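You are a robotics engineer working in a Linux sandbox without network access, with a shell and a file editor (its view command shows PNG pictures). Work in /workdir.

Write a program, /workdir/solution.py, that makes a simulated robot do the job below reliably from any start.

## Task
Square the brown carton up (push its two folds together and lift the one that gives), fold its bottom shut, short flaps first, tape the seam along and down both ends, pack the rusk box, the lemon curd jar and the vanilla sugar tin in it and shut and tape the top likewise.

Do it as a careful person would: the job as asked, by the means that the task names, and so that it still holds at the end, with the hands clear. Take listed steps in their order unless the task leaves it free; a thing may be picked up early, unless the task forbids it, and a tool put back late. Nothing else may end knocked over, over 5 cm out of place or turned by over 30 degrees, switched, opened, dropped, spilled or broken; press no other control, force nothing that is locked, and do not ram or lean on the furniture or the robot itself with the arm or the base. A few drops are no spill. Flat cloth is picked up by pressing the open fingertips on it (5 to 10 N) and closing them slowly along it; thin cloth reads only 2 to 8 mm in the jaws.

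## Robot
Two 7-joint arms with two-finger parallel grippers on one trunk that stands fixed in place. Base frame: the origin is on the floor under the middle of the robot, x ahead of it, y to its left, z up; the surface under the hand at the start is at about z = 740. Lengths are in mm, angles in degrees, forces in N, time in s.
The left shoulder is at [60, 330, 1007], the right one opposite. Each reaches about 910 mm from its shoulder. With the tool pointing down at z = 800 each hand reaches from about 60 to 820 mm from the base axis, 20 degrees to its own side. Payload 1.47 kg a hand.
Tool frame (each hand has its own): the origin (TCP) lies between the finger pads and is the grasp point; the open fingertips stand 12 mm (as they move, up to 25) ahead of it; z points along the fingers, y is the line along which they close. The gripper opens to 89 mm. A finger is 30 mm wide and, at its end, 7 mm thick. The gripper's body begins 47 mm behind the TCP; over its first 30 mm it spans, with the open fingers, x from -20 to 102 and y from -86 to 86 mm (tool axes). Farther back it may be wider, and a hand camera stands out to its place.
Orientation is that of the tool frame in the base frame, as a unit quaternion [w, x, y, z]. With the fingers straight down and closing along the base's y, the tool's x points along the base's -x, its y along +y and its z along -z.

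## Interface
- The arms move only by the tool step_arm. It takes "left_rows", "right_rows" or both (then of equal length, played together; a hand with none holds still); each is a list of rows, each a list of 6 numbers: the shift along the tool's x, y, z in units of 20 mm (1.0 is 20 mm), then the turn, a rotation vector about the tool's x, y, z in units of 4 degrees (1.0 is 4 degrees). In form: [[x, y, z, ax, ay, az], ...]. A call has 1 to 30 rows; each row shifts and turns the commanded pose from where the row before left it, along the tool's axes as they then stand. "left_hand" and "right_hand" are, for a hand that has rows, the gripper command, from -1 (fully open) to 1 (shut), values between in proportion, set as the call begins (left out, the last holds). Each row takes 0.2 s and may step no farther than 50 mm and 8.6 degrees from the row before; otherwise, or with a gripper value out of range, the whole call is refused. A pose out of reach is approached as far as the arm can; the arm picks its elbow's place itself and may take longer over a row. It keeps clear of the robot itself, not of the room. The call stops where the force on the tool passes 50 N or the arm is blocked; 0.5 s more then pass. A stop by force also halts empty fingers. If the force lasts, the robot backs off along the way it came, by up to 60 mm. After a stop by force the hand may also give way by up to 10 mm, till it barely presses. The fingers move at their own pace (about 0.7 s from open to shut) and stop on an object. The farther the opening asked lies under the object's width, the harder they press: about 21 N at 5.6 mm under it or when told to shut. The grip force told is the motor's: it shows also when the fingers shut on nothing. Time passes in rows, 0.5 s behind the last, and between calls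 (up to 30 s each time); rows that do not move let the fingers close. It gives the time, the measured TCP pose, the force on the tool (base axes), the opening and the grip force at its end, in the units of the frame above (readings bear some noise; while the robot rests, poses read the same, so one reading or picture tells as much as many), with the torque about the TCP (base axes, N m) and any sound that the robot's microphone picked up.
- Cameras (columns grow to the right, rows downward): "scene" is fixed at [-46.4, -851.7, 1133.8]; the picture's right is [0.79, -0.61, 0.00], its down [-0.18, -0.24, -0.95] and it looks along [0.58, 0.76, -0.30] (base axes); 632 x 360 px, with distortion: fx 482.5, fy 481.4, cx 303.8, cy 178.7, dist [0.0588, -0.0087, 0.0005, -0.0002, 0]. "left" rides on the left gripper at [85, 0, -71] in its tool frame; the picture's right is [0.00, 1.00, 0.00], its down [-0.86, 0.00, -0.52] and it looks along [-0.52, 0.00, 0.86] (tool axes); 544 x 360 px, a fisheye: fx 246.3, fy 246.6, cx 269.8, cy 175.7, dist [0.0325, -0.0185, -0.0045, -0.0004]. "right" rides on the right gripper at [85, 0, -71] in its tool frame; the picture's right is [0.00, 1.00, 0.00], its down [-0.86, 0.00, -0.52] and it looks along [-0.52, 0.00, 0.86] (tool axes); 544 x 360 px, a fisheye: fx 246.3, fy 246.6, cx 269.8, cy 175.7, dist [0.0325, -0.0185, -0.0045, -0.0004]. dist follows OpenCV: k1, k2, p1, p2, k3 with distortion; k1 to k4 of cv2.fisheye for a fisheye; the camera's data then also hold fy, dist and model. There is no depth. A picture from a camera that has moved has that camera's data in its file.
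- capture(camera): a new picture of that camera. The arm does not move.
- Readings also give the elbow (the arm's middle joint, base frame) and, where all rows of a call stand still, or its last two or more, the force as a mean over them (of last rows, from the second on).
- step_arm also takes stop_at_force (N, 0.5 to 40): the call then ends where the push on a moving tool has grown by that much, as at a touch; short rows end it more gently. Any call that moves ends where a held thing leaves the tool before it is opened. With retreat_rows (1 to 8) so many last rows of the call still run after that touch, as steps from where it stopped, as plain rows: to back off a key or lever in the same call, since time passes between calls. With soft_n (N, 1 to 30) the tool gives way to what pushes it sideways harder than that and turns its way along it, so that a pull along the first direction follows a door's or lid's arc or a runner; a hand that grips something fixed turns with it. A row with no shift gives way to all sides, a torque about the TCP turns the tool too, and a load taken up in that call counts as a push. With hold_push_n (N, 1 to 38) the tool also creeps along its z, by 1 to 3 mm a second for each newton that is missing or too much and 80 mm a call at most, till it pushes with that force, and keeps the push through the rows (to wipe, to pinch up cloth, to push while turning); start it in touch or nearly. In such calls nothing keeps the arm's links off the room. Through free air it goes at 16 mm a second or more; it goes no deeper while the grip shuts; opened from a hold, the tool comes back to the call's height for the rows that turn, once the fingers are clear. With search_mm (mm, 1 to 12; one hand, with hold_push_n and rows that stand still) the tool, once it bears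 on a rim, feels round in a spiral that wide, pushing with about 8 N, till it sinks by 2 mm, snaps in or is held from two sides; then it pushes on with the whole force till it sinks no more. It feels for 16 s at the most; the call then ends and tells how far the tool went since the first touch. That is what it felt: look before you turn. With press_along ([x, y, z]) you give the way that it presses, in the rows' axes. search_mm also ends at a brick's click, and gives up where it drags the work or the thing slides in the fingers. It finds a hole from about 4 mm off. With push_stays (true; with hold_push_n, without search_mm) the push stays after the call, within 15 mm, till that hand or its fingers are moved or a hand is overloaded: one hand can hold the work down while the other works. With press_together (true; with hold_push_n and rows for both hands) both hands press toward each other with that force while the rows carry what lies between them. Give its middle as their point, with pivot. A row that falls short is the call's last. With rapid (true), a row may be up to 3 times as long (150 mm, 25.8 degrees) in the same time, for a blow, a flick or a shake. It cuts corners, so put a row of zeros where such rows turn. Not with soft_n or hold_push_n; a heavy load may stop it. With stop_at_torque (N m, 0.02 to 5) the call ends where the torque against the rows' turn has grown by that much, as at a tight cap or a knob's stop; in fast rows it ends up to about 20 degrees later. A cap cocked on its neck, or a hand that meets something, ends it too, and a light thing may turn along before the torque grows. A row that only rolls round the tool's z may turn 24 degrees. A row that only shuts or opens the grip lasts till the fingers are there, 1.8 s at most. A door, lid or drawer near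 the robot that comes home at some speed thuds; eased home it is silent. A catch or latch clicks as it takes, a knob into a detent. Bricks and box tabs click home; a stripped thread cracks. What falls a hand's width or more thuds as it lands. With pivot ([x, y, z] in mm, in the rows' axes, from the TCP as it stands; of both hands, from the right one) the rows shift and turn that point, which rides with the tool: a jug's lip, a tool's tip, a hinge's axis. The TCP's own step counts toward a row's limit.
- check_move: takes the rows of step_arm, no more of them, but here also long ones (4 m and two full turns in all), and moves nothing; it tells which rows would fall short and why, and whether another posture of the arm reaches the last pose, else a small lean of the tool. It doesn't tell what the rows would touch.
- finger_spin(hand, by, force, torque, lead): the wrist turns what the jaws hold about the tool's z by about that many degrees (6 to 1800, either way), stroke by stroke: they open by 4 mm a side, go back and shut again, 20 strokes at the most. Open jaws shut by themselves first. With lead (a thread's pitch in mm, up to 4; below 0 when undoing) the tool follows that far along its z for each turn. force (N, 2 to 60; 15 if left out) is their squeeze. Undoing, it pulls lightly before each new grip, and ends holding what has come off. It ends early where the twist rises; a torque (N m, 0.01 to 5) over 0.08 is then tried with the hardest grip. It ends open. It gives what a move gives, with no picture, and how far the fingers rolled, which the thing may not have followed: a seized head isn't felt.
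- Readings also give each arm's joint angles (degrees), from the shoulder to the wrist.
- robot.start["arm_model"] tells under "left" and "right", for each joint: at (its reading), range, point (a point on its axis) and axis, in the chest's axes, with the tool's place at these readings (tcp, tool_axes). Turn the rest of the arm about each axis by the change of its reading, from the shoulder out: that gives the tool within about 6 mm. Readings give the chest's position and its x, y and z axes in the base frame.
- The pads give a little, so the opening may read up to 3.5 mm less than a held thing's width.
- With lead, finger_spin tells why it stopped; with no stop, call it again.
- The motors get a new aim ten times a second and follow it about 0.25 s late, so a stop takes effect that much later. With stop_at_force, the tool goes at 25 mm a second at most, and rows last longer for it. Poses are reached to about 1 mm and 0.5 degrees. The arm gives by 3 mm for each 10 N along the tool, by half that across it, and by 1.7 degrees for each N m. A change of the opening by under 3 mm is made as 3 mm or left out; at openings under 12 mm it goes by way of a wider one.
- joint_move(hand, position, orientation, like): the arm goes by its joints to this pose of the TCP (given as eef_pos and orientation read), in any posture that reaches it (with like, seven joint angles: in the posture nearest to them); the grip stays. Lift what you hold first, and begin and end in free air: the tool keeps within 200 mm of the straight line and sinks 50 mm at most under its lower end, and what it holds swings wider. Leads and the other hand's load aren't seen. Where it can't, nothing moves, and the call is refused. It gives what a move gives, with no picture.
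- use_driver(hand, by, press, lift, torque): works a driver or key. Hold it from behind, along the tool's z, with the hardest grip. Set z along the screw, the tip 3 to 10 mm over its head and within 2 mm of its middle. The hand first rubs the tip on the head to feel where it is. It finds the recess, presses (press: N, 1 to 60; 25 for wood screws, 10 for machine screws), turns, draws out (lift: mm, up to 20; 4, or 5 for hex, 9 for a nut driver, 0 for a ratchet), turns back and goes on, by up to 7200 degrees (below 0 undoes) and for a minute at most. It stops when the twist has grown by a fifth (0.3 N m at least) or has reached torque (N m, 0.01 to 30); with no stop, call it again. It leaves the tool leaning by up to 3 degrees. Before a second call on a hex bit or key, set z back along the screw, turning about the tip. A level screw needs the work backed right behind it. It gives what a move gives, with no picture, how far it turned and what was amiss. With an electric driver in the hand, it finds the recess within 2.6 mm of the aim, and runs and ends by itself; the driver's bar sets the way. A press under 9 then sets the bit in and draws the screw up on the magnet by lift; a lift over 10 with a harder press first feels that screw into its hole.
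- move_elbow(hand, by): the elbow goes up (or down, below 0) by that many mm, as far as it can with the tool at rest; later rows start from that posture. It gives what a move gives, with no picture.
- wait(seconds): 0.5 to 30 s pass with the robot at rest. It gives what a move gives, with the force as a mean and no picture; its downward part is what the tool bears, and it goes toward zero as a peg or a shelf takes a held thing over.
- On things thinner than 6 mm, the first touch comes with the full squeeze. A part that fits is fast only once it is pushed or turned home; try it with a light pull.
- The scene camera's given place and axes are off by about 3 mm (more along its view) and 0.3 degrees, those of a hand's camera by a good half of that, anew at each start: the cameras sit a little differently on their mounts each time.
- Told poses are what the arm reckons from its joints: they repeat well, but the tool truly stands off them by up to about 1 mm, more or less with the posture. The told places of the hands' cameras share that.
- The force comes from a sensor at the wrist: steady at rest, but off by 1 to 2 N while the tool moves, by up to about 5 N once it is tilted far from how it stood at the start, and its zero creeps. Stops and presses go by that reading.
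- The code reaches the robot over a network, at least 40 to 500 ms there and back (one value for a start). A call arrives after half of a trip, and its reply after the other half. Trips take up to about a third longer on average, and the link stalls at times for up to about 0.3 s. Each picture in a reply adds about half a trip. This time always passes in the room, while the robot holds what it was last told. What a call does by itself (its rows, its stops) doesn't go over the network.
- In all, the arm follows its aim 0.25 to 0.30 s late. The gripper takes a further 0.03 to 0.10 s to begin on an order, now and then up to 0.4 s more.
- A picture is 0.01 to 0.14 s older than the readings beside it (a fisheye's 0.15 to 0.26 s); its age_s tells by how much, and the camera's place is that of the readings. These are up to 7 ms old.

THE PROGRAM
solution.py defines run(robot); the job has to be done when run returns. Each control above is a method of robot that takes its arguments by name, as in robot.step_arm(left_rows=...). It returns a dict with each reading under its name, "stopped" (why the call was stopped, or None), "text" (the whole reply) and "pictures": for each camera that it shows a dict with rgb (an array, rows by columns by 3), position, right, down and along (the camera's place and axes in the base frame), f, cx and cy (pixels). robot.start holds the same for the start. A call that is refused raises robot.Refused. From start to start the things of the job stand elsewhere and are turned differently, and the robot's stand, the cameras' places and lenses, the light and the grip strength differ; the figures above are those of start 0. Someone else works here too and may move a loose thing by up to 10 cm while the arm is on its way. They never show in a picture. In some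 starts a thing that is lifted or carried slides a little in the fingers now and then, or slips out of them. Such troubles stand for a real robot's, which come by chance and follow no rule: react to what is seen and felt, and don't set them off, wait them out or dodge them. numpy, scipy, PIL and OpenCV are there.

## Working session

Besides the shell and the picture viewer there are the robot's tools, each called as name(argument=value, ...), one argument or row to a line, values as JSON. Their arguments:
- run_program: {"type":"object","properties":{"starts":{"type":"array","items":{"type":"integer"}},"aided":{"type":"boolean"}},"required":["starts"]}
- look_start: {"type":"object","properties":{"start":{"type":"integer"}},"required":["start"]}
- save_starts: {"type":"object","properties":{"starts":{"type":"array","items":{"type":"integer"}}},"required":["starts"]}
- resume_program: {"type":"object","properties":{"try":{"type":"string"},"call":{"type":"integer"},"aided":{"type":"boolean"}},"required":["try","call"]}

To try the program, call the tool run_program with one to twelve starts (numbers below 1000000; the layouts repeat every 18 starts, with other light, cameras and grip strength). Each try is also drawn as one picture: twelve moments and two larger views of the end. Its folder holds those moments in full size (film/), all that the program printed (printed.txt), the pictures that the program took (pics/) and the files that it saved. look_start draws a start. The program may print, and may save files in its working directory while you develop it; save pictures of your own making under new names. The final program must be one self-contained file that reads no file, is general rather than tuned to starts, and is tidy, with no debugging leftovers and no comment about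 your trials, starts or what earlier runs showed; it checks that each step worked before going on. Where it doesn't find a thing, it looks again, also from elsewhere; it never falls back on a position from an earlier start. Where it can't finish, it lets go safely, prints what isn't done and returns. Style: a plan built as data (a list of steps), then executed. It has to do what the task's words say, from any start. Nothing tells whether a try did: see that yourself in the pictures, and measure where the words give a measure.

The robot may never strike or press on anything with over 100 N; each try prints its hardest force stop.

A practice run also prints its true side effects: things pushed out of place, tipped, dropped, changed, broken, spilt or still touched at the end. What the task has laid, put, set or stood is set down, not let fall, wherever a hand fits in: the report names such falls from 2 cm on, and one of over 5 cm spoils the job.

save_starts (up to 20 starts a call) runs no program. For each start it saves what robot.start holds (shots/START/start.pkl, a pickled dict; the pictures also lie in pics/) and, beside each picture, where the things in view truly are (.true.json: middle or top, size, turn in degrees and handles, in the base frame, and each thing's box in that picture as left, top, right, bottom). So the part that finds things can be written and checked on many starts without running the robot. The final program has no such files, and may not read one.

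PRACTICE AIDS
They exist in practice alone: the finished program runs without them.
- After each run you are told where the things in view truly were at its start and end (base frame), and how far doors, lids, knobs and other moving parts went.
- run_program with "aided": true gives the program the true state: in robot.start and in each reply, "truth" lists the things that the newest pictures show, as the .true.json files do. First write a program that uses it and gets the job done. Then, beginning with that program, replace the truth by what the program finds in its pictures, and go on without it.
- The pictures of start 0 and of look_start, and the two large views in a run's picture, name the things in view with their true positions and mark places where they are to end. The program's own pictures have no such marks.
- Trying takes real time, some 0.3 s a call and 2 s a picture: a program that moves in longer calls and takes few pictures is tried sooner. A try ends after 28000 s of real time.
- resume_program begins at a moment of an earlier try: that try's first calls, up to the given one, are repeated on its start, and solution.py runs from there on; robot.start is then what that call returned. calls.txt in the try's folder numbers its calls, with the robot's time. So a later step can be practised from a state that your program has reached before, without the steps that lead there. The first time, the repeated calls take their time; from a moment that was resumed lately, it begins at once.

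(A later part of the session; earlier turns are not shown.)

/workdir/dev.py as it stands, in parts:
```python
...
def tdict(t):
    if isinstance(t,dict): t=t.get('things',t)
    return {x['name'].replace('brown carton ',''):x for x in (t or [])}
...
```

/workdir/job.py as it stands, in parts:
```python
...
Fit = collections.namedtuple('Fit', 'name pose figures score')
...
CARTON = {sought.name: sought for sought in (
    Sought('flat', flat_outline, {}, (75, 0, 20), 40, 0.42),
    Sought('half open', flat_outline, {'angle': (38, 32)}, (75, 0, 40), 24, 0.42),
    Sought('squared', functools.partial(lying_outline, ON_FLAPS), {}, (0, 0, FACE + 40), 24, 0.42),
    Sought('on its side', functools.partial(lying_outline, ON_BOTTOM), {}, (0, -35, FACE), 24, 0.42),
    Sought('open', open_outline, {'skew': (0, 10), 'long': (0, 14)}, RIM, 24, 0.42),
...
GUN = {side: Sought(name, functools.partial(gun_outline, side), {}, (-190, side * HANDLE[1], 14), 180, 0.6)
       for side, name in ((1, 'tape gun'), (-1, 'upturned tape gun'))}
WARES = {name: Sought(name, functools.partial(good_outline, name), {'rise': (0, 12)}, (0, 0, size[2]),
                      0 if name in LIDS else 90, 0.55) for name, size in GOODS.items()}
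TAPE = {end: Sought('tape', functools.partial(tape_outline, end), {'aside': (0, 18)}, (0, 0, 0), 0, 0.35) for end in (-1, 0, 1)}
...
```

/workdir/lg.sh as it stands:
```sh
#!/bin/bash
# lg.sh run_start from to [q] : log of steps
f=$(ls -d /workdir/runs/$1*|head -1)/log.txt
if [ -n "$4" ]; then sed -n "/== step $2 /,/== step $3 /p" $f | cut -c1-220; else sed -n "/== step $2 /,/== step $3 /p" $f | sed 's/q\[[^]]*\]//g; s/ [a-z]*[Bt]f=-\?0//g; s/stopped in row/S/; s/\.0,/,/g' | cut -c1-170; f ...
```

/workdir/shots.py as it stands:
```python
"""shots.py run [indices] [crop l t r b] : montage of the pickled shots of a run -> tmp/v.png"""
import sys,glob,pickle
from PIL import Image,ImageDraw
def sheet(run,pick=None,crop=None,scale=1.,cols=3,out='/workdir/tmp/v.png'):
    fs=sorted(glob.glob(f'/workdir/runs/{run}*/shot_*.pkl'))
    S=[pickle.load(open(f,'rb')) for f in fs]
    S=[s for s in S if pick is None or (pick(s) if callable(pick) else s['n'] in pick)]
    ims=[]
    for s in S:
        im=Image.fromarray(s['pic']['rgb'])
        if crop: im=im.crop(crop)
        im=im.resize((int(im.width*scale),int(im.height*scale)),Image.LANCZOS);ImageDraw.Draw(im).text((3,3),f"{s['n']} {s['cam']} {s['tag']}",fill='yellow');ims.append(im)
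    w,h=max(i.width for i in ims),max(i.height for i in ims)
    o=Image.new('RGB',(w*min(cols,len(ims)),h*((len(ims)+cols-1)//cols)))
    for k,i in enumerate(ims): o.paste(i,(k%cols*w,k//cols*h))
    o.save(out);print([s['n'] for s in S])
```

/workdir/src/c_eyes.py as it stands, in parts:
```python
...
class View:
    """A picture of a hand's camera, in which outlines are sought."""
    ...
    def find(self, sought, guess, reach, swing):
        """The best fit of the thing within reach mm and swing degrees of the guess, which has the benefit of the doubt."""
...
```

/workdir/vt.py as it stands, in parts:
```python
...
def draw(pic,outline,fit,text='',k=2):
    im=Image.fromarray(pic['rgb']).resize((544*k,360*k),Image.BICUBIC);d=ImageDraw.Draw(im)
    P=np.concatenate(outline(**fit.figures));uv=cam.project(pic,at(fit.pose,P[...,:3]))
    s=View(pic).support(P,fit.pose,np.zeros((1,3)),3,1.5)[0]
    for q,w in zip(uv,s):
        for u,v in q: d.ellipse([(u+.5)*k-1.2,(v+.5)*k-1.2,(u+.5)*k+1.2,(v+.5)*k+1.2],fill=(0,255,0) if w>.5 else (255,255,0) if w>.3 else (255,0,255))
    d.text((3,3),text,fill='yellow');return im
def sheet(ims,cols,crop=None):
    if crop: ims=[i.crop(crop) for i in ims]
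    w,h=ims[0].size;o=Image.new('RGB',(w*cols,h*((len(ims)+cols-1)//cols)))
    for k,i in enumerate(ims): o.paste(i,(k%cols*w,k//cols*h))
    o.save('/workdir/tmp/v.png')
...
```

```bash
cd /workdir && cat >> vt.py <<'E'
def sought_of(name,args):
    if name=='tape': return TAPE[args[0]]
    if name in CARTON: return CARTON[name]
    if name in WARES: return WARES[name]
    return [g for g in GUN.values() if g.name==name][0]
def finds(run):
    d=glob.glob(f'/workdir/runs/{run}*')[0];out=[]
    with open(d+'/finds.pkl','rb') as o:
        while True:
            try: n,name,args,guess,reach,swing,f=pickle.load(o)
            except EOFError: break
            out.append(dict(n=n,name=name,args=args,guess=guess,reach=reach,swing=swing,fit=Fit(*f),dir=d))
    return out
def load(d,n):
    s=pickle.load(open(f'{d}/shot_{n:03d}.pkl','rb'));s['T']=dev.tdict(s.get('truth'));return s
def show(items,cols=2,k=1.5,redo=False,crop=None):
    """items: (run,n,name or None)"""
    ims=[]
    for run,n,name in items:
        d=glob.glob(f'/workdir/runs/{run}*')[0];s=load(d,n)
        F=[f for f in finds(run) if f['n']==n and f['name']==name]
        if not F:
            im=Image.fromarray(s['pic']['rgb']).resize((1088,720),Image.BICUBIC);ImageDraw.Draw(im).text((3,3),f'{run} {n}',fill='yellow')
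        else:
            f=F[-1];so=sought_of(f['name'],f['args']);fit=View(s['pic']).find(so,f['guess'],f['reach'],f['swing']) if redo else f['fit']
            im=draw(s['pic'],so.outline,fit,f'{run} {n} {name} {fit.score:.2f}')
        if crop: im=im.crop(crop)
        ims.append(im.resize((int(im.width*k/2),int(im.height*k/2)),Image.LANCZOS))
    sheet(ims,cols)
E
python -c "
from vt import *
show([('055_start1',37,'flat'),('055_start1',45,'flat'),('055_start3',30,'flat'),('055_start3',50,'flat')])"
for s in 9 16; do grep -E "SEE|==|TROUBLE" runs/055_start$s/log.txt | cut -c1-130 | head -22; done; grep -E "SEE|==|TROUBLE" runs/055_start1/log.txt | sed -n '/step 9 /,$p' | cut -c1-150 | head -60
```

```text
== step 0 k0 (resume call 0) find the things
   SEE#3 rusk box 0.22 [499  82 750] -6 err [-15.   25.7  77.7] rise=-17 |  0.7s
   SEE#3 rusk box 0.90 [473  60 750] -84 err [ 3.7 -2.8 -0.2] rise=-12 |  2.0s
   SEE#5 lemon curd jar 0.95 [384  70 750] 0 err [ 0.1 -0.5  0. ] rise=-3 |  0.1s
   SEE#7 vanilla sugar tin 0.24 [298  50 750] 0 err [-4.4  2.2  0. ] rise=13 |  0.1s
   SEE#10 vanilla sugar tin 0.02 [434 376 750] 0 err [-323.6  154.9    0. ] rise=6 |  0.1s
   SEE#13 vanilla sugar tin 0.02 [609 116 750] 0 err [-54.8 316.4   0. ] rise=-15 |  0.0s
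TROUBLE the vanilla sugar tin is nowhere to be seen | [657, 1182, 48] .6, 70.5, 5.0] right_elbow: [-95.0, -362.0, 1259.2] chest po
== step 0 k1 (resume call 18) find the things
   SEE#21 rusk box 0.17 [616 151 750] 16 err [-71.4 149.3 -80.1] rise=-2 |  0.5s
   SEE#21 rusk box 0.91 [473  60 750] -84 err [ 3.5 -2.4 -0.2] rise=-13 |  1.7s
   SEE#23 lemon curd jar 0.96 [386  72 750] 0 err [-1.9  2.6  0. ] rise=12 |  0.1s
   SEE#25 vanilla sugar tin 0.16 [298  49 750] 0 err [-4.1  2.2  0. ] rise=8 |  0.1s
   SEE#28 vanilla sugar tin 0.03 [436 378 750] 0 err [-324.7  157.5    0. ] rise=6 |  0.1s
   SEE#31 vanilla sugar tin 0.02 [608 115 750] 0 err [-53.6 315.6   0. ] rise=-6 |  0.0s
TROUBLE the vanilla sugar tin is nowhere to be seen | [657, 1182, 48] .6, 70.3, 5.5] right_elbow: [-97.0, -361.1, 1257.8] chest po
== step 0 k2 (resume call 36) find the things
   SEE#39 rusk box 0.17 [616 151 750] 18 err [-72.1 149.1 -78.1] rise=-1 |  0.6s
   SEE#39 rusk box 0.90 [473  60 750] -84 err [ 3.5 -2.1 -0.2] rise=-12 |  1.9s
   SEE#41 lemon curd jar 0.96 [386  72 750] 0 err [-1.9  2.5  0. ] rise=11 |  0.1s
   SEE#43 vanilla sugar tin 0.24 [298  49 750] 0 err [-4.1  2.2  0. ] rise=8 |  0.1s
   SEE#46 vanilla sugar tin 0.02 [428 377 750] 0 err [-324.5  148.7    0. ] rise=6 |  0.1s
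== step 0 k0 (resume call 0) find the things
   SEE#3 rusk box 0.56 [510 -59 750] 31 err [-1.  -3.2 -0.1] rise=4 |  0.7s
   SEE#5 lemon curd jar 0.96 [479  24 750] 0 err [-2.2 -1.4  0. ] rise=-6 |  0.1s
   SEE#7 vanilla sugar tin 0.98 [420  93 750] 0 err [-1.8  0.7  0. ] rise=-3 |  0.1s
   SEE#10 flat 0.41 [ 461 -286  740] -93 err [ 1.1  2.8 -0.6] |  3.6s
   SEE#10 flat 0.41 [ 461 -286  740] -93 err [ 1.1  2.8 -0.6] |  5.6s
   SEE#13 flat 0.29 [ 463 -287  740] -91 err [2.2 5.5 0.8] |  0.6s
   SEE#13 flat 0.29 [ 463 -287  740] -91 err [2.2 5.5 0.8] |  1.1s
   SEE#16 flat 0.27 [ 464 -288  740] -92 err [2.8 6.  0.3] |  0.6s
   SEE#16 flat 0.27 [ 464 -288  740] -92 err [2.8 6.  0.3] |  1.1s
   SEE#19 flat 0.41 [ 460 -286  740] -93 err [ 0.7  2.3 -0.6] |  0.7s
   SEE#19 flat 0.41 [ 460 -286  740] -93 err [ 0.7  2.3 -0.6] |  1.0s
   SEE#22 flat 0.45 [ 461 -283  740] -93 err [-2.   3.1 -0.7] |  3.1s
   SEE#25 tape gun 0.32 [ 671 -555  770] 28  |  0.1s
   SEE#25 tape gun 0.34 [ 308 -569  770] 177  |  0.2s
   SEE#28 tape gun 0.98 [ 617 -655  770] 13 err [4.6 1.1 0.5] |  0.1s
== step 1 k1 (resume call 26) move the tape gun out of the way
   SEE#31 tape gun 0.87 [ 617 -653  770] 13 err [4.9 3.1 1.1] |  0.1s
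   SEE#31 upturned tape gun 0.65 [ 603 -593  770] 12 err [  3.3 -36.    0.1] |  0.1s
   SEE#34 tape gun 0.27 [ 618 -655  770] 13 err [5.2 1.  0.9] |  0.0s
== step 2 k2 (resume call 39) slide the flat carton to where there is room
TROUBLE the right hand fell short by 411 mm and 16 degrees | [780, 675, 591, 571, 334, 59, 235] llow a turn about the tool's z of:
== step 9 k13 (resume call 234) put the tape gun down
== step 10 k14 (resume call 243) have the tape gun out of the way
== step 11 k15 (resume call 243) check the tape on the bottom
   SEE#247 shut 0.60 [ 427 -174  866] -102 err [-2.8 -1.6 -0.3] skew=-3 | bBf=90 fBf=90 lBf=90 lw=92 rBf=90 0.5s
   SEE#252 tape 0.87 [ 427 -174  866] -102  aside=0 |  0.0s
   SEE#252 tape 0.04 [ 427 -174  866] -102  aside=13 |  0.0s
TROUBLE there is no tape down the left end | [1075, 48] , 76.8, 16.7] right_elbow: [-169.0, -412.9, 1178.1] chest position: [0.0, 0.0, 1007.1] chest a
== step 7 k16 (resume call 257) fold the long bottom flaps
   SEE#260 shorts in 0.35 [ 427 -174  866] -102 err [-2.1 -1.8 -0.4] left=64 right=55 skew=-6 long=12 uneven=0 | bBf=90 fBf=90 lBf=90 lw=92 rBf=90 1.4
   SEE#260 ajar 0.38 [ 427 -174  866] -102 err [-2.8 -1.6 -0. ] long=44 uneven=0 skew=-6 | bBf=90 fBf=90 lBf=90 lw=92 rBf=90 0.7s
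   SEE#260 shut 0.55 [ 427 -174  866] -102 err [-3.  -1.8 -0.3] skew=-3 | bBf=90 fBf=90 lBf=90 lw=92 rBf=90 0.4s
== step 8 k17 (resume call 264) tape the bottom seam and both ends
   SEE#267 held shut 0.41 [ 429 -175  866] -103 err [-1.1 -1.7 -0.5] skew=-2 | bBf=90 fBf=90 lBf=90 lw=92 rBf=90 0.3s
   SEE#270 tape gun 0.82 [ 847 -605  770] 4  |  0.1s
   SEE#270 upturned tape gun 0.66 [ 845 -541  770] 4  |  0.1s
== step 9 k18 (resume call 299) put the tape gun down
== step 10 k19 (resume call 308) have the tape gun out of the way
== step 11 k20 (resume call 308) check the tape on the bottom
   SEE#312 shut 0.59 [ 431 -167  866] -101 err [-4.  -1.6  0.3] skew=-3 | bBf=90 fBf=90 lBf=90 lw=92 rBf=90 0.5s
   SEE#317 tape 0.87 [ 431 -167  866] -101  aside=0 |  0.0s
   SEE#317 tape 0.79 [ 431 -167  866] -101  aside=2 |  0.0s
   SEE#317 tape 0.52 [ 431 -167  866] -101  aside=0 |  0.0s
== step 12 k21 (resume call 313) lay the carton on its side
   SEE#320 shut 0.60 [ 432 -168  866] -101 err [-3.6 -1.4  0.3] skew=-2 | bBf=90 fBf=90 lBf=90 lw=92 rBf=90 0.5s
   SEE#331 on its side 0.59 [ 464 -180  818] -98 err [-0.2 -3.4  0.2] |  0.3s
== step 13 k22 (resume call 329) stand the carton on its bottom
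   SEE#333 on its side 0.58 [ 464 -180  818] -98 err [-0.1 -3.4  0.1] |  0.4s
   SEE#347 open 0.63 [ 427 -170  793] -96 err [-1.7 -0.5  0.7] skew=0 long=3 | btf=1 ftf=0 ltf=0 lw=92 rtf=0 0.5s
== step 14 k23 (resume call 345) spread the long top flaps
   SEE#350 open 0.64 [ 428 -169  793] -97 err [-2.3  0.7  0.5] skew=2 long=3 | btf=1 ftf=0 ltf=0 lw=92 rtf=0 0.5s
   SEE#350 spread 0.31 [ 427 -169  793] -95 err [-2.5 -0.3  1.8] skew=3 long=-35 uneven=-2 | btf=1 ftf=0 ltf=0 lw=92 rtf=0 1.2s
   SEE#361 spread 0.49 [ 428 -168  793] -96 err [-3.4 -1.5 -0.5] skew=2 long=-58 uneven=5 | btf=-52 ftf=-52 ltf=0 lw=92 rtf=0 1.2s
== step 15 k24 (resume call 359) pack the rusk box
   SEE#364 spread 0.50 [ 427 -168  793] -96 err [-3.7 -1.7 -0.4] skew=2 long=-57 uneven=5 | btf=-52 ftf=-52 ltf=0 lw=92 rtf=0 1.1s
   SEE#364 rusk box 0.13 [490  -5 743] 73 err [113.7   1.1   1. ] rise=16 |  0.6s
   SEE#368 rusk box 0.97 [523 105 750] 72 err [-1.9 -1.6  0.1] rise=-10 |  0.2s
   SEE#371 rusk box 0.37 [521 100 740] 73 err [ 3.7 -1.6  0.7] rise=-2 |  0.1s
TROUBLE the rusk box is no longer where it was | [1137, 1123, 48] .7, 86.4, 6.1] right_elbow: [-24.0, -500.1, 1237.0] chest position: [0.0, 0.0, 1007.
== step 15 k25 (resume call 376) pack the rusk box
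   SEE#379 spread 0.49 [ 427 -168  793] -96 err [-3.3 -2.  -0.5] skew=2 long=-59 uneven=4 | btf=-52 ftf=-52 ltf=0 lw=92 rtf=0 1.1s
   SEE#379 rusk box 0.13 [494  -6 743] 78 err [113.2   5.6   5.5] rise=15 |  0.6s
   SEE#383 rusk box 0.97 [523 105 740] 72 err [-1.9 -1.6  0.4] rise=1 |  0.2s
   SEE#386 rusk box 0.37 [521 100 740] 72 err [ 4.1 -1.6  0. ] rise=-5 |  0.1s
TROUBLE the rusk box is no longer where it was | [1137, 1123, 48] .7, 85.5, 5.1] right_elbow: [-23.9, -494.9, 1240.2] chest position: [0.0, 0.0, 1007.
== step 15 k26 (resume call 391) pack the rusk box
   SEE#394 spread 0.47 [ 427 -168  793] -96 err [-3.3 -2.  -0.5] skew=2 long=-55 uneven=1 | btf=-52 ftf=-52 ltf=0 lw=92 rtf=0 1.3s
   SEE#394 rusk box 0.13 [502  -7 743] -94 err [111.7  13.   14.3] rise=12 |  0.6s
   SEE#398 rusk box 0.97 [523 105 740] 72 err [-1.9 -1.6  0.4] rise=0 |  0.2s
   SEE#401 rusk box 0.36 [521  99 740] 72 err [ 4.2 -1.4  0.3] rise=-5 |  0.1s
TROUBLE the rusk box is no longer where it was | [1137, 1123, 48] .9, 84.8, 4.3] right_elbow: [-27.1, -488.9, 1243.0] chest position: [0.0, 0.0, 1007.
== step 15 k27 (resume call 406) pack the rusk box
```

View /workdir/tmp/v.png

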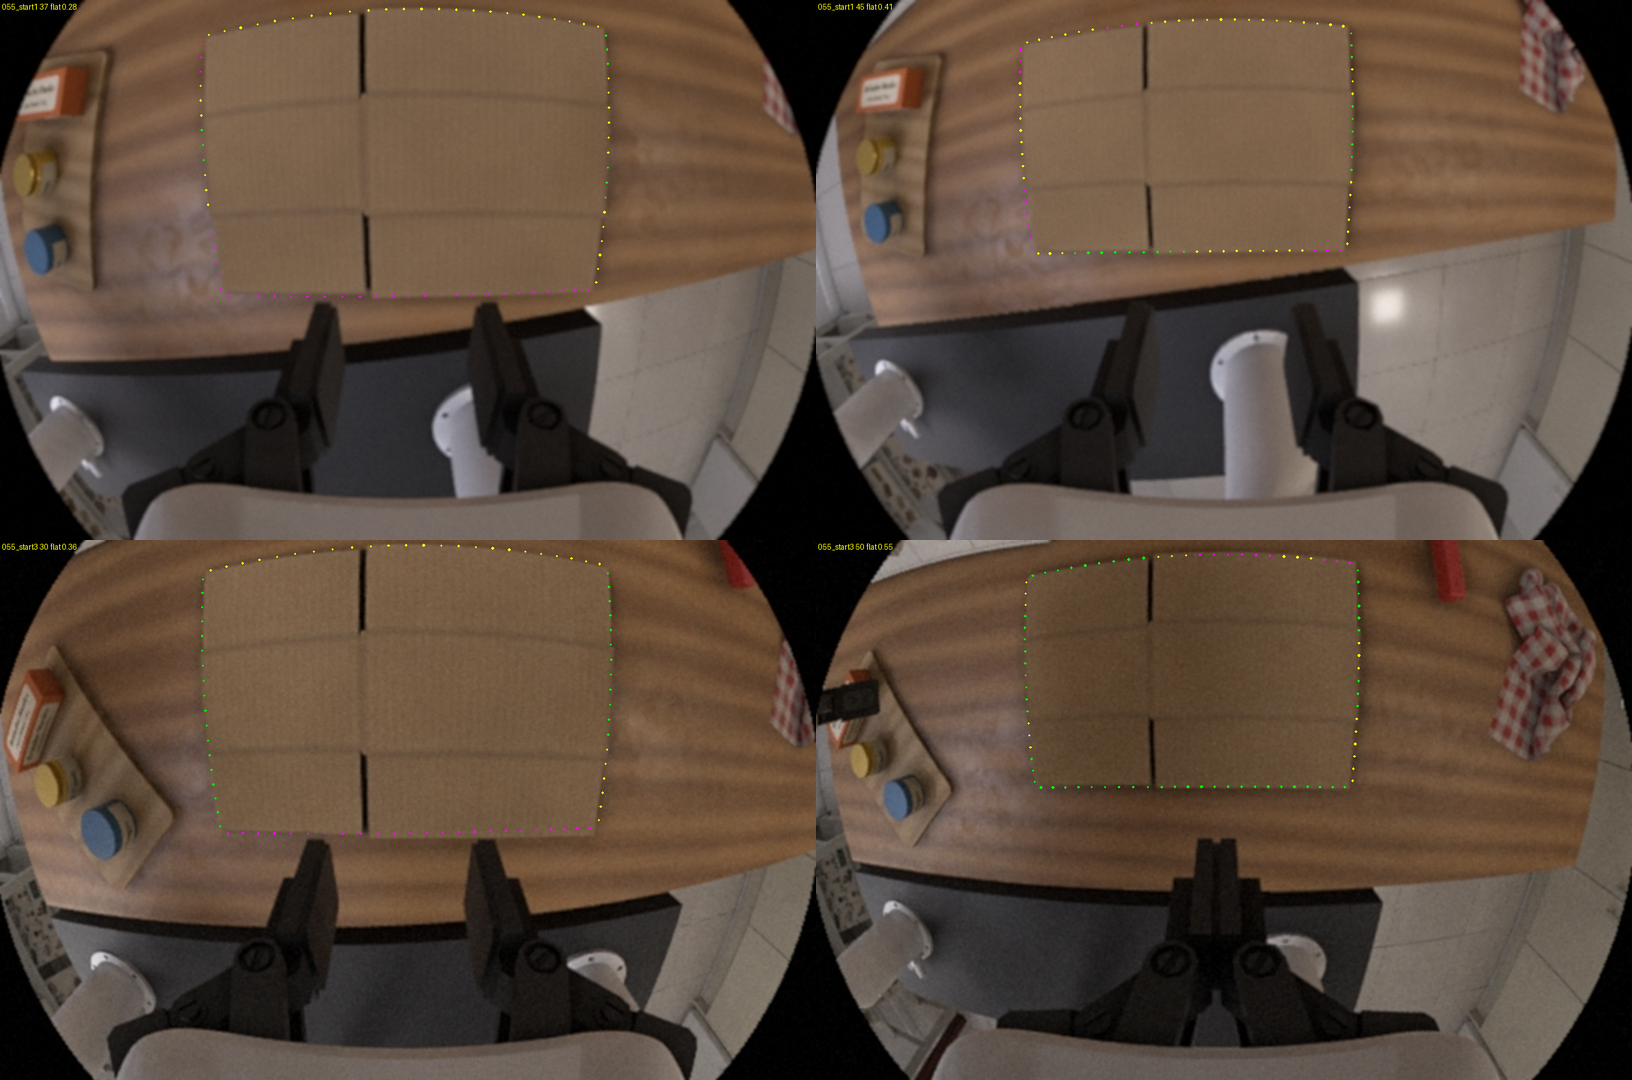

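```bash
cd /workdir && sed -n '/== step 2 /,/While/p' runs/055_start16/log.txt | cut -c1-260 | head -12; grep -B3 -A2 "== step 2 k2" runs/055_start16/log.txt | cut -c1-200; python -c "
from vt import *
show([('055_start9',7,'vanilla sugar tin'),('055_start1',371,'rusk box'),('055_start1',251,None),('055_start1',252,None),('055_start1',316,None),('055_start1',317,None)],cols=3,k=1.1)"
```

```text
== step 2 k2 (resume call 39) slide the flat carton to where there is room
  #40 t87 step19 r:[ 646 -677 994] F[ 0.3 -0.4 0.3] w45 q[-27 57 -13 27 11 97 -39] 
TROUBLE the right hand fell short by 411 mm and 16 degrees | [780, 675, 591, 571, 334, 59, 235] llow a turn about the tool's z of: [220.0, -140.0] chest position: [-0.1, 0.2, 1006.9] chest axes: [[1.0, 0.0, 0.0], [0.0, 1.0, 0.0], [0.0, 0.0, 1.0]]
   TRUE [458.0, -285.0, 742.0] -92.0 0 bBf=0 btf=0 bw=178 rBf=-0 rtf=-0 rw=2 rusk box:[511.0, -62.0, 770.0]-149.0,0 lemon curd jar:[478.0, 22.0, 772.0]-152.0,0 vanilla sugar tin:[418.0, 93.0, 770.0]-152.0,0 red tape gun:[695.0, -655.0, 769.0]5.0,0
   TRUE [458.0, -285.0, 742.0] -92.0 0 bBf=0 btf=0 bw=178 rBf=-0 rtf=-0 rw=2 rusk box:[511.0, -62.0, 770.0]-149.0,0 lemon curd jar:[478.0, 22.0, 772.0]-152.0,0 vanilla sugar tin:[418.0, 93.0, 770.0]-152.0,0 red tape gun:[695.0, -655.0, 769.0]5.0,0
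Could not slide the flat carton to where there is room: the right hand fell short by 411 mm and 16 degrees.
  #43 t90 step2 l:[ 400 500 1046] F[-0.5 -0.4 -0.1] w89 q[ -4 -21 -19 124 -7 76 -21] r:[ 643 -676 999] F[ 0.1 -0.5 -0.6] w45 q[-28 59 -12 21 11 100 -38] 
While letting go: the right hand fell short by 10 mm and 0 degrees.
== step 2 k3 (resume call 45) slide the flat carton to where there is room
  #46 t93 step15 r:[ 640 -675 1010] F[-0.1 -0.4 -0.1] w45 q[-28 55 -10 28 8 98 -38] 
TROUBLE the right hand fell short by 407 mm and 16 degrees | [780, 675, 591, 571, 334, 59, 235] llow a turn about the tool's z of: [220.0, -140.0] chest position: [-0.1, 0.2, 1006.9] chest axes: [[1.0, 0.0, 0.0], [0.0, 1.0, 0.0], [0.0, 0.0, 1.0]]
   TRUE [458.0, -285.0, 742.0] -92.0 0 btf=0 bw=178 rBf=-0 rtf=-0 rw=2 rusk box:[511.0, -62.0, 770.0]-149.0,0 lemon curd jar:[478.0, 22.0, 772.0]-152.0,0 vanilla sugar tin:[418.0, 93.0, 770.0]-152.0,0 red tape gun:[695.0, -655.0, 769.0]5.0,0
  #37 t83 step17 r:[ 647 -677 769] F[0. 0.2 0.4] w22 q[-21 58 -16 64 15 60 -43] 
  #38 t84 step1 r:[ 647 -677 769] F[-0.1 -0.2 -0.2] w45 q[-21 58 -16 64 15 60 -43] 
  #39 t85 step2 r:[ 647 -677 829] F[-0.5 -0.2 -0.4] w45 q[-21 53 -16 62 14 67 -42] 
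== step 2 k2 (resume call 39) slide the flat carton to where there is room
  #40 t87 step19 r:[ 646 -677 994] F[ 0.3 -0.4 0.3] w45 q[-27 57 -13 27 11 97 -39] 
TROUBLE the right hand fell short by 411 mm and 16 degrees | [780, 675, 591, 571, 334, 59, 235] llow a turn about the tool's z of: [220.0, -140.0] chest position: [-0.1, 0.2, 1006.9] chest axes: [[1.0Traceback (most recent call last):
  File "<string>", line 3, in <module>
    show([('055_start9',7,'vanilla sugar tin'),('055_start1',371,'rusk box'),('055_start1',251,None),('055_start1',252,None),('055_start1',316,None),('055_start1',317,None)],cols=3,k=1.1)
    ~~~~^^^^^^^^^^^^^^^^^^^^^^^^^^^^^^^^^^^^^^^^^^^^^^^^^^^^^^^^^^^^^^^^^^^^^^^^^^^^^^^^^^^^^^^^^^^^^^^^^^^^^^^^^^^^^^^^^^^^^^^^^^^^^^^^^^^^^^^^^^^^^^^^^^^^^^^^^^^^^^^^^^^^^^^^^^^^^^^^^^^
  File "/workdir/vt.py", line 50, in show
    d=glob.glob(f'/workdir/runs/{run}*')[0];s=load(d,n)
                                              ~~~~^^^^^
  File "/workdir/vt.py", line 45, in load
    s=pickle.load(open(f'{d}/shot_{n:03d}.pkl','rb'));s['T']=dev.tdict(s.get('truth'));return s
                  ~~~~^^^^^^^^^^^^^^^^^^^^^^^^^^^^^^
FileNotFoundError: [Errno 2] No such file or directory: '/workdir/runs/055_start1/shot_251.pkl'
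```

View /workdir/tmp/v.png

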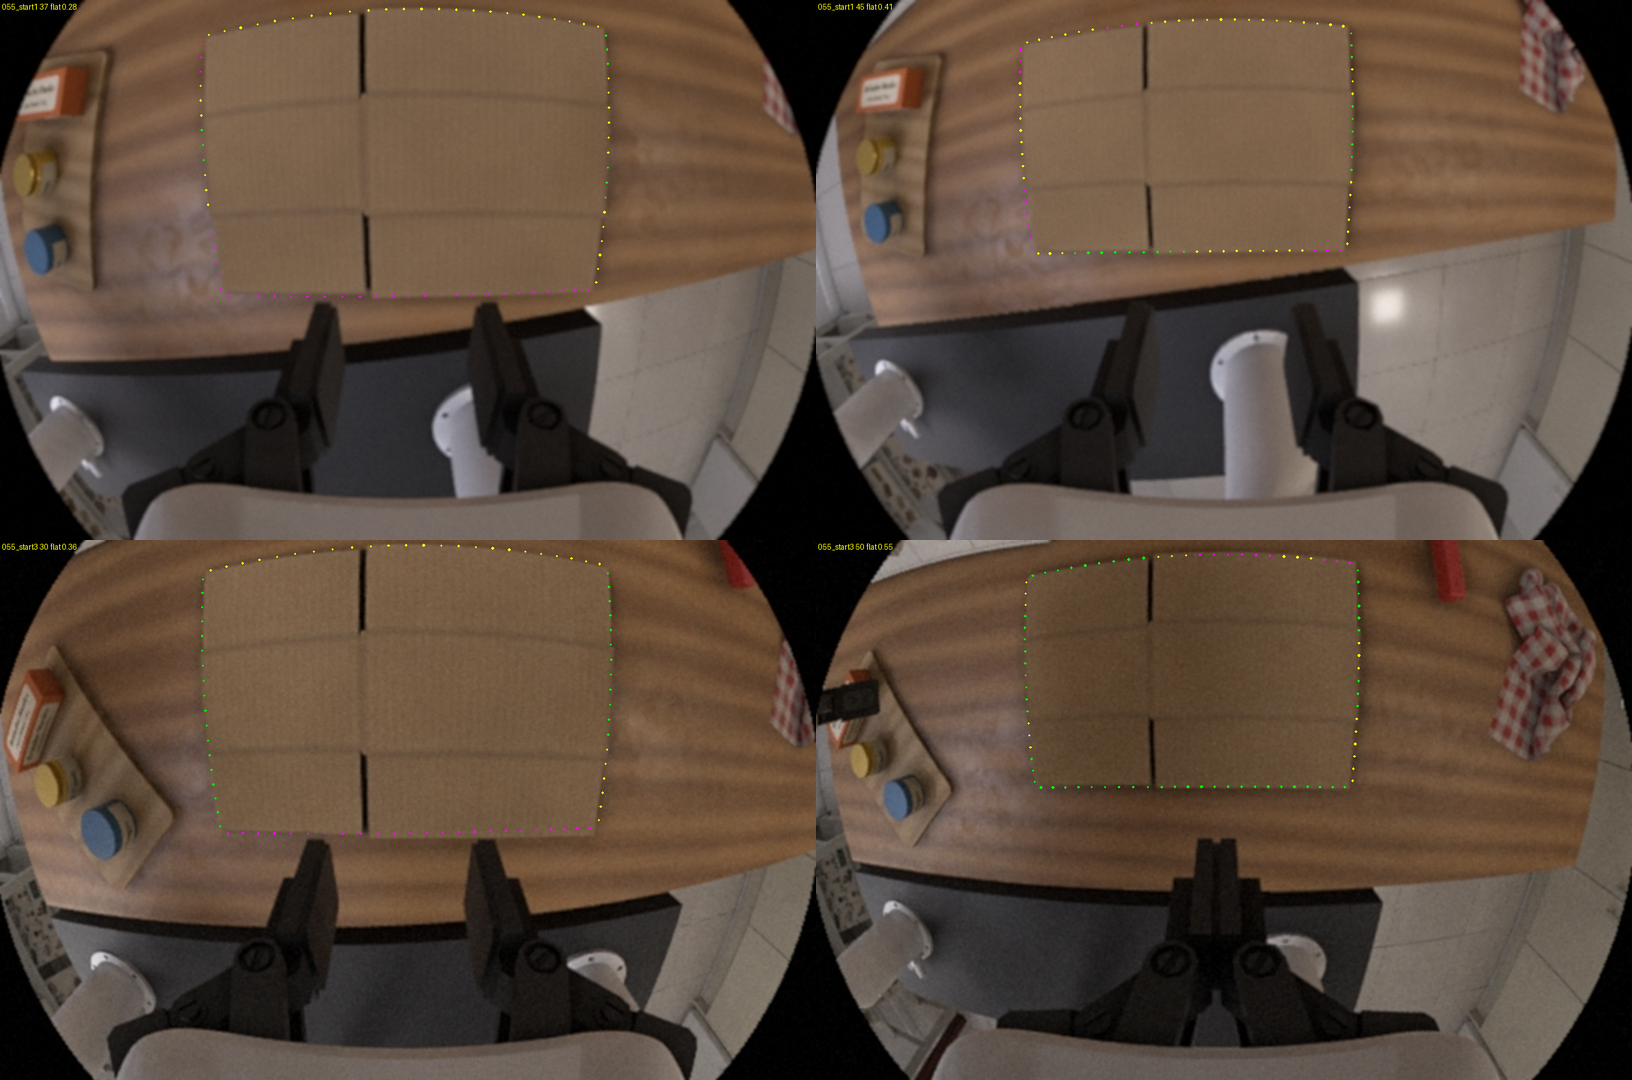

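```bash
cd /workdir && python -c "
from vt import *
show([('055_start9',7,'vanilla sugar tin'),('055_start1',371,'rusk box'),('055_start1',250,None),('055_start1',252,None),('055_start1',315,None),('055_start1',317,None)],cols=3,k=1.0)"; sed -n '/== step 8 k12/,/== step 10/p' runs/055_start1/log.txt | sed 's/q\[[^]]*\]//g' | cut -c1-140 | head -60
```

```text
== step 8 k12 (resume call 199) tape the bottom seam and both ends
  #200 t429 step10 r:[ 360 -234 1129] F[ 0. -0.1 0.6] w0  
  #201 t430 move0 r:[ 360 -234 1129] F[-0.2 0. 0.8] w0  
   SEE#203 held shut 0.45 [ 426 -180  866] -104 err [-0.7 -1.9  0.3] skew=-2 | bBf=87 fBf=90 lBf=90 lw=92 rBf=90 0.3s
  #204 t436 step14 r:[ 587 -593 995] F[0.2 0. 0.3] w0  
   SEE#206 tape gun 0.83 [ 846 -601  770] 5  |  0.1s
   SEE#206 upturned tape gun 0.64 [ 841 -538  770] 5  |  0.1s
  #207 t441 step10 r:[ 648 -586 784] F[0.2 0. 0.8] w44  
  #208 t444 step12 r:[ 646 -588 767] F[-0.4 0.4 1.6] w44  stopped in row 11 (right hand): the force on the tool changed by as much as was as
  #209 t445 step1 r:[ 647 -587 768] F[ 0.7 -0.6 3.6] w22  
  #212 t448 step5 r:[ 647 -588 803] F[ 0.2 -0.1 -3.3] w22  
   ! hands 68 at row 38/43 gun-left 23 at 34
  #213 t455 step30 r:[ 431 -319 1147] F[ 0.1 0.1 -3.5] w22  
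  #214 t459 step13 r:[ 467 -45 1142] F[ 0.1 -0.3 -3.4] w22  
  #215 t461 step9 l:[ 416 -200 944] F[0.5 1.6 9. ] w0  r:[ 456 -43 1062] F[ 0.3 -0.1 -3.2] w22  
  #218 t464 step6 r:[ 455 -52 1059] F[ 0. 0. -3.2] w22  
  #219 t466 step3 r:[ 455 -54 1059] F[ 0.4 1.9 -3.3] w22  
  #220 t467 step3 r:[ 455 -55 1059] F[ 0.6 2.8 -3.3] w22  
  #221 t468 step3 r:[ 455 -56 1059] F[ 0.6 3.2 -3. ] w22  
  #222 t470 step3 r:[ 454 -56 1059] F[ 0.6 3.5 -3.6] w22  
   ! hands 46 at row 28/29 gun-left 22 at 26
  #223 t476 step29 r:[ 448 -82 1132] F[ 0. -0.3 6.1] w22  
   ! hands 45 at row 0/3 gun-left 20 at 0
  #224 t478 step3 r:[ 448 -84 1133] F[ 0.3 0.8 10. ] w22  
   ! hands 46 at row 0/3 gun-left 20 at 0
  #225 t479 step3 r:[ 448 -84 1133] F[0.8 0.9 4.1] w22  
   ! hands 43 at row 0/12 gun-left 17 at 4
  #226 t482 step12 l:[ 367 -136 944] F[0.8 3.7 8.4] w0  
   ! hands 74 at row 0/50 gun-left 14 at 18
  #227 t489 step30 r:[ 399 -283 1116] F[0.5 1.3 7.9] w22  
  #228 t494 step20 r:[ 367 -412 1076] F[ 0.4 -0.1 2.6] w22  
  #229 t499 step20 r:[ 361 -437 1046] F[ 0.1 0.3 -3. ] w22  
  #230 t500 step4 r:[ 362 -434 1046] F[-0.5 -2.2 -2.6] w22  
  #231 t502 step3 r:[ 362 -434 1046] F[-0.9 -3.5 -1.7] w22  
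  #232 t505 step14 r:[ 362 -434 998] F[-0.8 -3.9 -1.6] w22  
  #233 t508 step9 r:[ 372 -398 1028] F[ -1.6 -10.9 1.3] w22  
  #234 t509 step5 r:[ 376 -384 1036] F[ -2.6 -12.7 5.3] w22  
== step 9 k13 (resume call 234) put the tape gun down
  #235 t514 step21 r:[ 371 -396 1117] F[-0.1 -0.1 -3.5] w22  
  #236 t517 step10 l:[ 404 -12 1055] F[ 1.1 0.7 -1. ] w0  
  #237 t524 step30 r:[ 646 -588 842] F[ 0.2 0.1 -3.2] w22  
  #238 t526 step2 r:[ 647 -589 805] F[ 0.2 -0.2 -3.2] w22  
  #241 t530 step12 r:[ 648 -588 768] F[ 0.5 0.4 -1.9] w22  stopped in row 12 (right hand): the force on the tool changed by as much as was a
  #242 t532 step1 r:[ 647 -588 768] F[0.1 0.2 0.9] w44  
  #243 t533 step2 r:[ 648 -588 837] F[0.4 0. 0.8] w44  
== step 10 k14 (resume call 243) have the tape gun out of the way
```

View /workdir/tmp/v.png

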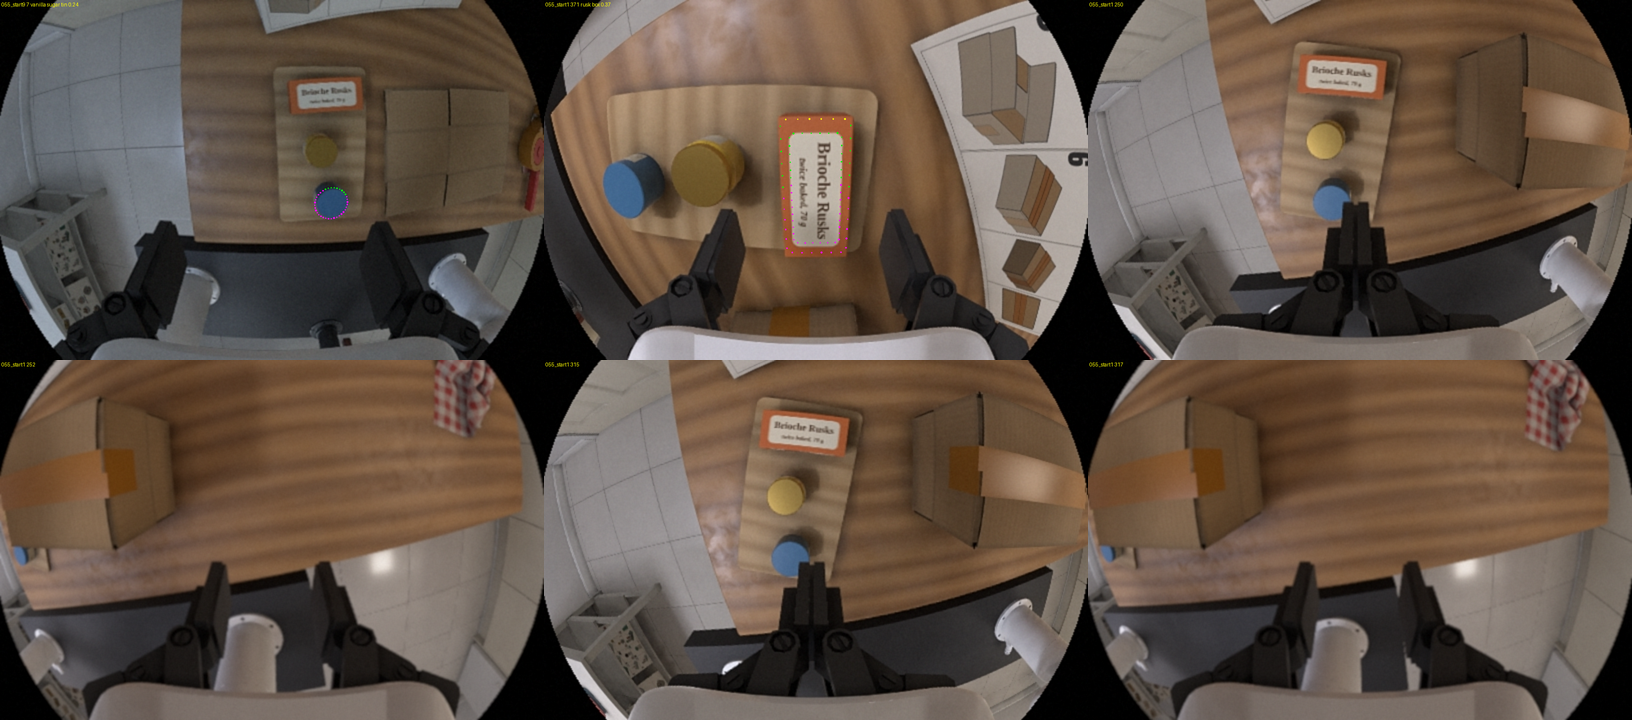

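```bash
cd /workdir && grep -n "== step" runs/054_start3/log.txt | sed -n 6,12p; ./lg.sh 054_start3 7 8 | head -50; echo; sed -n '/== step 8 k17/,/== step 9/p' runs/055_start1/log.txt | sed 's/q\[[^]]*\]//g' | grep '#' | cut -c1-120 | sed -n 9,20p;  sed -n '/== step 8 k8/,/== step 9/p' runs/055_start3/log.txt | sed 's/q\[[^]]*\]//g' | grep '#' | cut -c1-120 | sed -n 9,22p
```

```text
68:== step 5 (resume call 64) ('fold_short_flaps', 'bottom up', 145)
77:== step 6 (resume call 71) ('fold_long_flaps', 'bottom short', 0)
96:== step 7 (resume call 87) ('lay_tape',)
131:== step 8 (resume call 113) ('last_leg',)
133:== step 9 (resume call 114) peek
135:== step 10 (resume call 114) ('cut', 38)
137:== step 11 (resume call 116) ('cut', 33)
== step 7 (resume call 87) ('lay_tape',)
  #88 t221 step8 r:[ 427 -245 1098] F[0.7 0. 0. ] w0  
   TRUE shut [356, -146, 866.0] -106.0 90 bBf=88 btf=4 bw=88 fBf=90 ftf=-3 lBf=90 lw=92 rBf=94 rw=92
   off prior [12.   1.9  0. ] -7.0
  #90 t224 step14 r:[ 636 -485 898] F[ 0.1 -0.5 0.2] w0  
  #92 t228 step10 r:[ 649 -496 785] F[-0.1 0.4 0.5] w44  
  #93 t231 step13 r:[ 646 -496 768] F[0.5 0.1 2.6] w44  S 12 (right hand): the force on the tool changed by as much as was asked; the
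  #94 t232 step1 r:[ 646 -496 768] F[-1.6 -0.1 4.9] w22  
  #95 t234 step5 r:[ 646 -494 801] F[ 0.1 0.1 -3.8] w22  
   ! hands 69 at row 36/42 gun-left 24 at 32
  #96 t241 step30 r:[ 435 -281 1144] F[-0.2 -0.7 -4.2] w22  
  #97 t244 step12 r:[ 476 -29 1136] F[-0.8 -0.9 -3.7] w22  
  #98 t247 step9 l:[ 420 -183 944] F[-1.9 0.2 9.8] w0  r:[ 466 -28 1057] F[-0.1 -0.9 -3.9] w22  
  #99 t249 step7 r:[ 465 -40 1060] F[-0.1 1.2 -3.9] w22  
  #100 t250 step3 r:[ 464 -41 1060] F[ 0. 1.9 -4.2] w22  
  #101 t252 step3 r:[ 464 -42 1059] F[ 0.5 2.2 -4.1] w22  
  #102 t253 step3 r:[ 464 -42 1059] F[ 0.4 2.6 -4.4] w22  
   ! hands 46 at row 30/30 gun-left 20 at 30
  #103 t260 step30 r:[ 454 -69 1136] F[-1.6 0. 14. ] w22  
   ! hands 45 at row 0/3 gun-left 18 at 0
  #104 t261 step3 r:[ 453 -71 1136] F[-2.2 0.6 17.4] w22  
   ! hands 46 at row 0/3 gun-left 18 at 0
  #105 t263 step3 r:[ 454 -71 1136] F[-1.3 0.9 12. ] w22  
   ! hands 47 at row 0/3 gun-left 18 at 0
  #106 t264 step3 r:[ 454 -71 1136] F[-0.7 0.4 5.9] w22  
   ! hands 47 at row 0/3 gun-left 18 at 0
  #107 t265 step3 r:[ 454 -71 1136] F[-1. 0.3 4.7] w22  
   ! hands 44 at row 2/12 gun-left 17 at 4
  #108 t268 step12 l:[ 372 -121 945] F[-1.3 3.3 9.2] w0  
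   ! hands 78 at row 0/50 gun-left 14 at 20
  #109 t275 step30 r:[ 399 -269 1120] F[-0.3 -0.1 6.4] w22  
  #110 t280 step20 r:[ 362 -396 1079] F[-0.7 -0.3 0.1] w22  
  #111 t285 step22 r:[ 354 -422 1045] F[-0.4 -0.8 -4.9] w22  
  #112 t287 step4 r:[ 356 -419 1045] F[-0.7 -1.8 -5.1] w22  
  #113 t288 step3 r:[ 356 -418 1045] F[-1.3 -4.1 -3.4] w22  
== step 8 (resume call 113) ('last_leg',)

  #274 t600 step1 r:[ 649 -589 768] F[-0.5 -1.5 2.9] w22  
  #277 t603 step5 r:[ 648 -588 801] F[ 0.1 0.1 -3.3] w22  
  #278 t610 step30 r:[ 436 -312 1144] F[ 0.2 -0.4 -3.4] w22  
  #279 t613 step13 r:[ 465 -36 1138] F[ 0. -0.4 -3.2] w22  
  #280 t616 step9 l:[ 416 -200 944] F[0.4 0.8 7.6] w0  r:[ 455 -36 1057] F[ 0.1 -0.1 -3.3] w22  
  #283 t619 step6 r:[ 456 -46 1058] F[ 0.5 0.1 -3.2] w22  
  #284 t621 step3 r:[ 456 -48 1059] F[ 0.6 1.7 -2.9] w22  
  #285 t622 step3 r:[ 455 -49 1058] F[ 0.8 2.5 -3.3] w22  
  #286 t623 step3 r:[ 454 -50 1058] F[ 1. 3. -3.4] w22  
  #287 t625 step3 r:[ 454 -50 1058] F[ 1. 3.1 -3.3] w22  
  #288 t631 step29 r:[ 448 -78 1133] F[-0.6 0.3 7.3] w22  
  #289 t632 step3 r:[ 448 -79 1133] F[-0.5 0.7 10.7] w22  
  #126 t307 step1 r:[ 647 -492 769] F[-1.6 -0.4 4.5] w22  
  #129 t310 step5 r:[ 647 -491 803] F[-0.5 -0.1 -4.3] w22  
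  #130 t317 step30 r:[ 441 -296 1144] F[-0.4 -0.6 -4. ] w22  
  #131 t320 step12 r:[ 470 -43 1137] F[ 0.2 -0.6 -4.2] w22  
  #132 t323 step9 l:[ 418 -202 944] F[-1.6 3.1 12. ] w0  r:[ 459 -42 1057] F[-0.1 -0.4 -4.1] w22  
  #135 t326 step6 r:[ 460 -54 1058] F[-0.5 -0.5 -3.9] w22  
  #136 t328 step3 r:[ 459 -56 1058] F[-0.1 0.3 -4. ] w22  
  #137 t329 step3 r:[ 458 -57 1058] F[-0.3 1.7 -3.9] w22  
  #138 t330 step3 r:[ 458 -59 1058] F[ 0.2 2.3 -4. ] w22  
  #139 t332 step3 r:[ 458 -60 1058] F[ 0.2 2.3 -3.8] w22  
  #140 t333 step3 r:[ 458 -61 1058] F[ 0.4 3.1 -4. ] w22  
  #141 t339 step29 r:[ 452 -83 1128] F[-0.3 -0.2 -0.4] w22  
  #142 t341 step3 r:[ 452 -85 1127] F[-0.1 0.4 3. ] w22  
  #143 t344 step12 l:[ 370 -139 945] F[0.3 2.4 9. ] w0  
```

```bash
cd /workdir && ls runs/055_start3/ | tr '\n' ' '; python -c "
from vt import *
import shots as S
ims=[]
for run,n,crop in [('055_start1',250,(344,20,544,220)),('055_start1',315,(344,20,544,220)),('055_start3',166,(344,20,544,220)),('055_start1',217,(172,0,372,200)),('055_start1',282,(172,0,372,200)),('055_start3',134,(172,0,372,200))]:
    s=load('/workdir/runs/'+run,n);ims.append(Image.fromarray(s['pic']['rgb']).crop(crop).resize((500,500),Image.LANCZOS))
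sheet(ims,3)"
```

```text
calls.txt film film.png finds.pkl log.txt pics printed.txt shot_003.pkl shot_005.pkl shot_007.pkl shot_011.pkl shot_014.pkl shot_016.pkl shot_019.pkl shot_022.pkl shot_030.pkl shot_033.pkl shot_036.pkl shot_044.pkl shot_047.pkl shot_050.pkl shot_075.pkl shot_078.pkl shot_090.pkl shot_093.pkl shot_102.pkl shot_104.pkl shot_120.pkl shot_123.pkl shot_128.pkl shot_134.pkl shot_156.pkl shot_163.pkl shot_166.pkl shot_168.pkl shot_169.pkl shot_170.pkl shot_176.pkl shot_183.pkl shot_186.pkl shot_192.pkl shot_198.pkl shot_205.pkl shot_206.pkl shot_213.pkl shot_221.pkl shot_228.pkl shot_231.pkl shot_236.pkl shot_242.pkl shot_248.pkl shot_249.pkl shot_259.pkl shot_262.pkl shot_265.pkl shot_268.pkl shot_271.pkl shot_274.pkl shot_275.pkl shot_276.pkl shot_283.pkl shot_286.pkl shot_287.pkl shot_288.pkl shot_294.pkl shot_297.pkl shot_298.pkl shot_299.pkl shot_305.pkl shot_308.pkl shot_309.pkl shot_310.pkl shot_316.pkl shot_319.pkl shot_320.pkl shot_321.pkl solution.py states.pkl 
```

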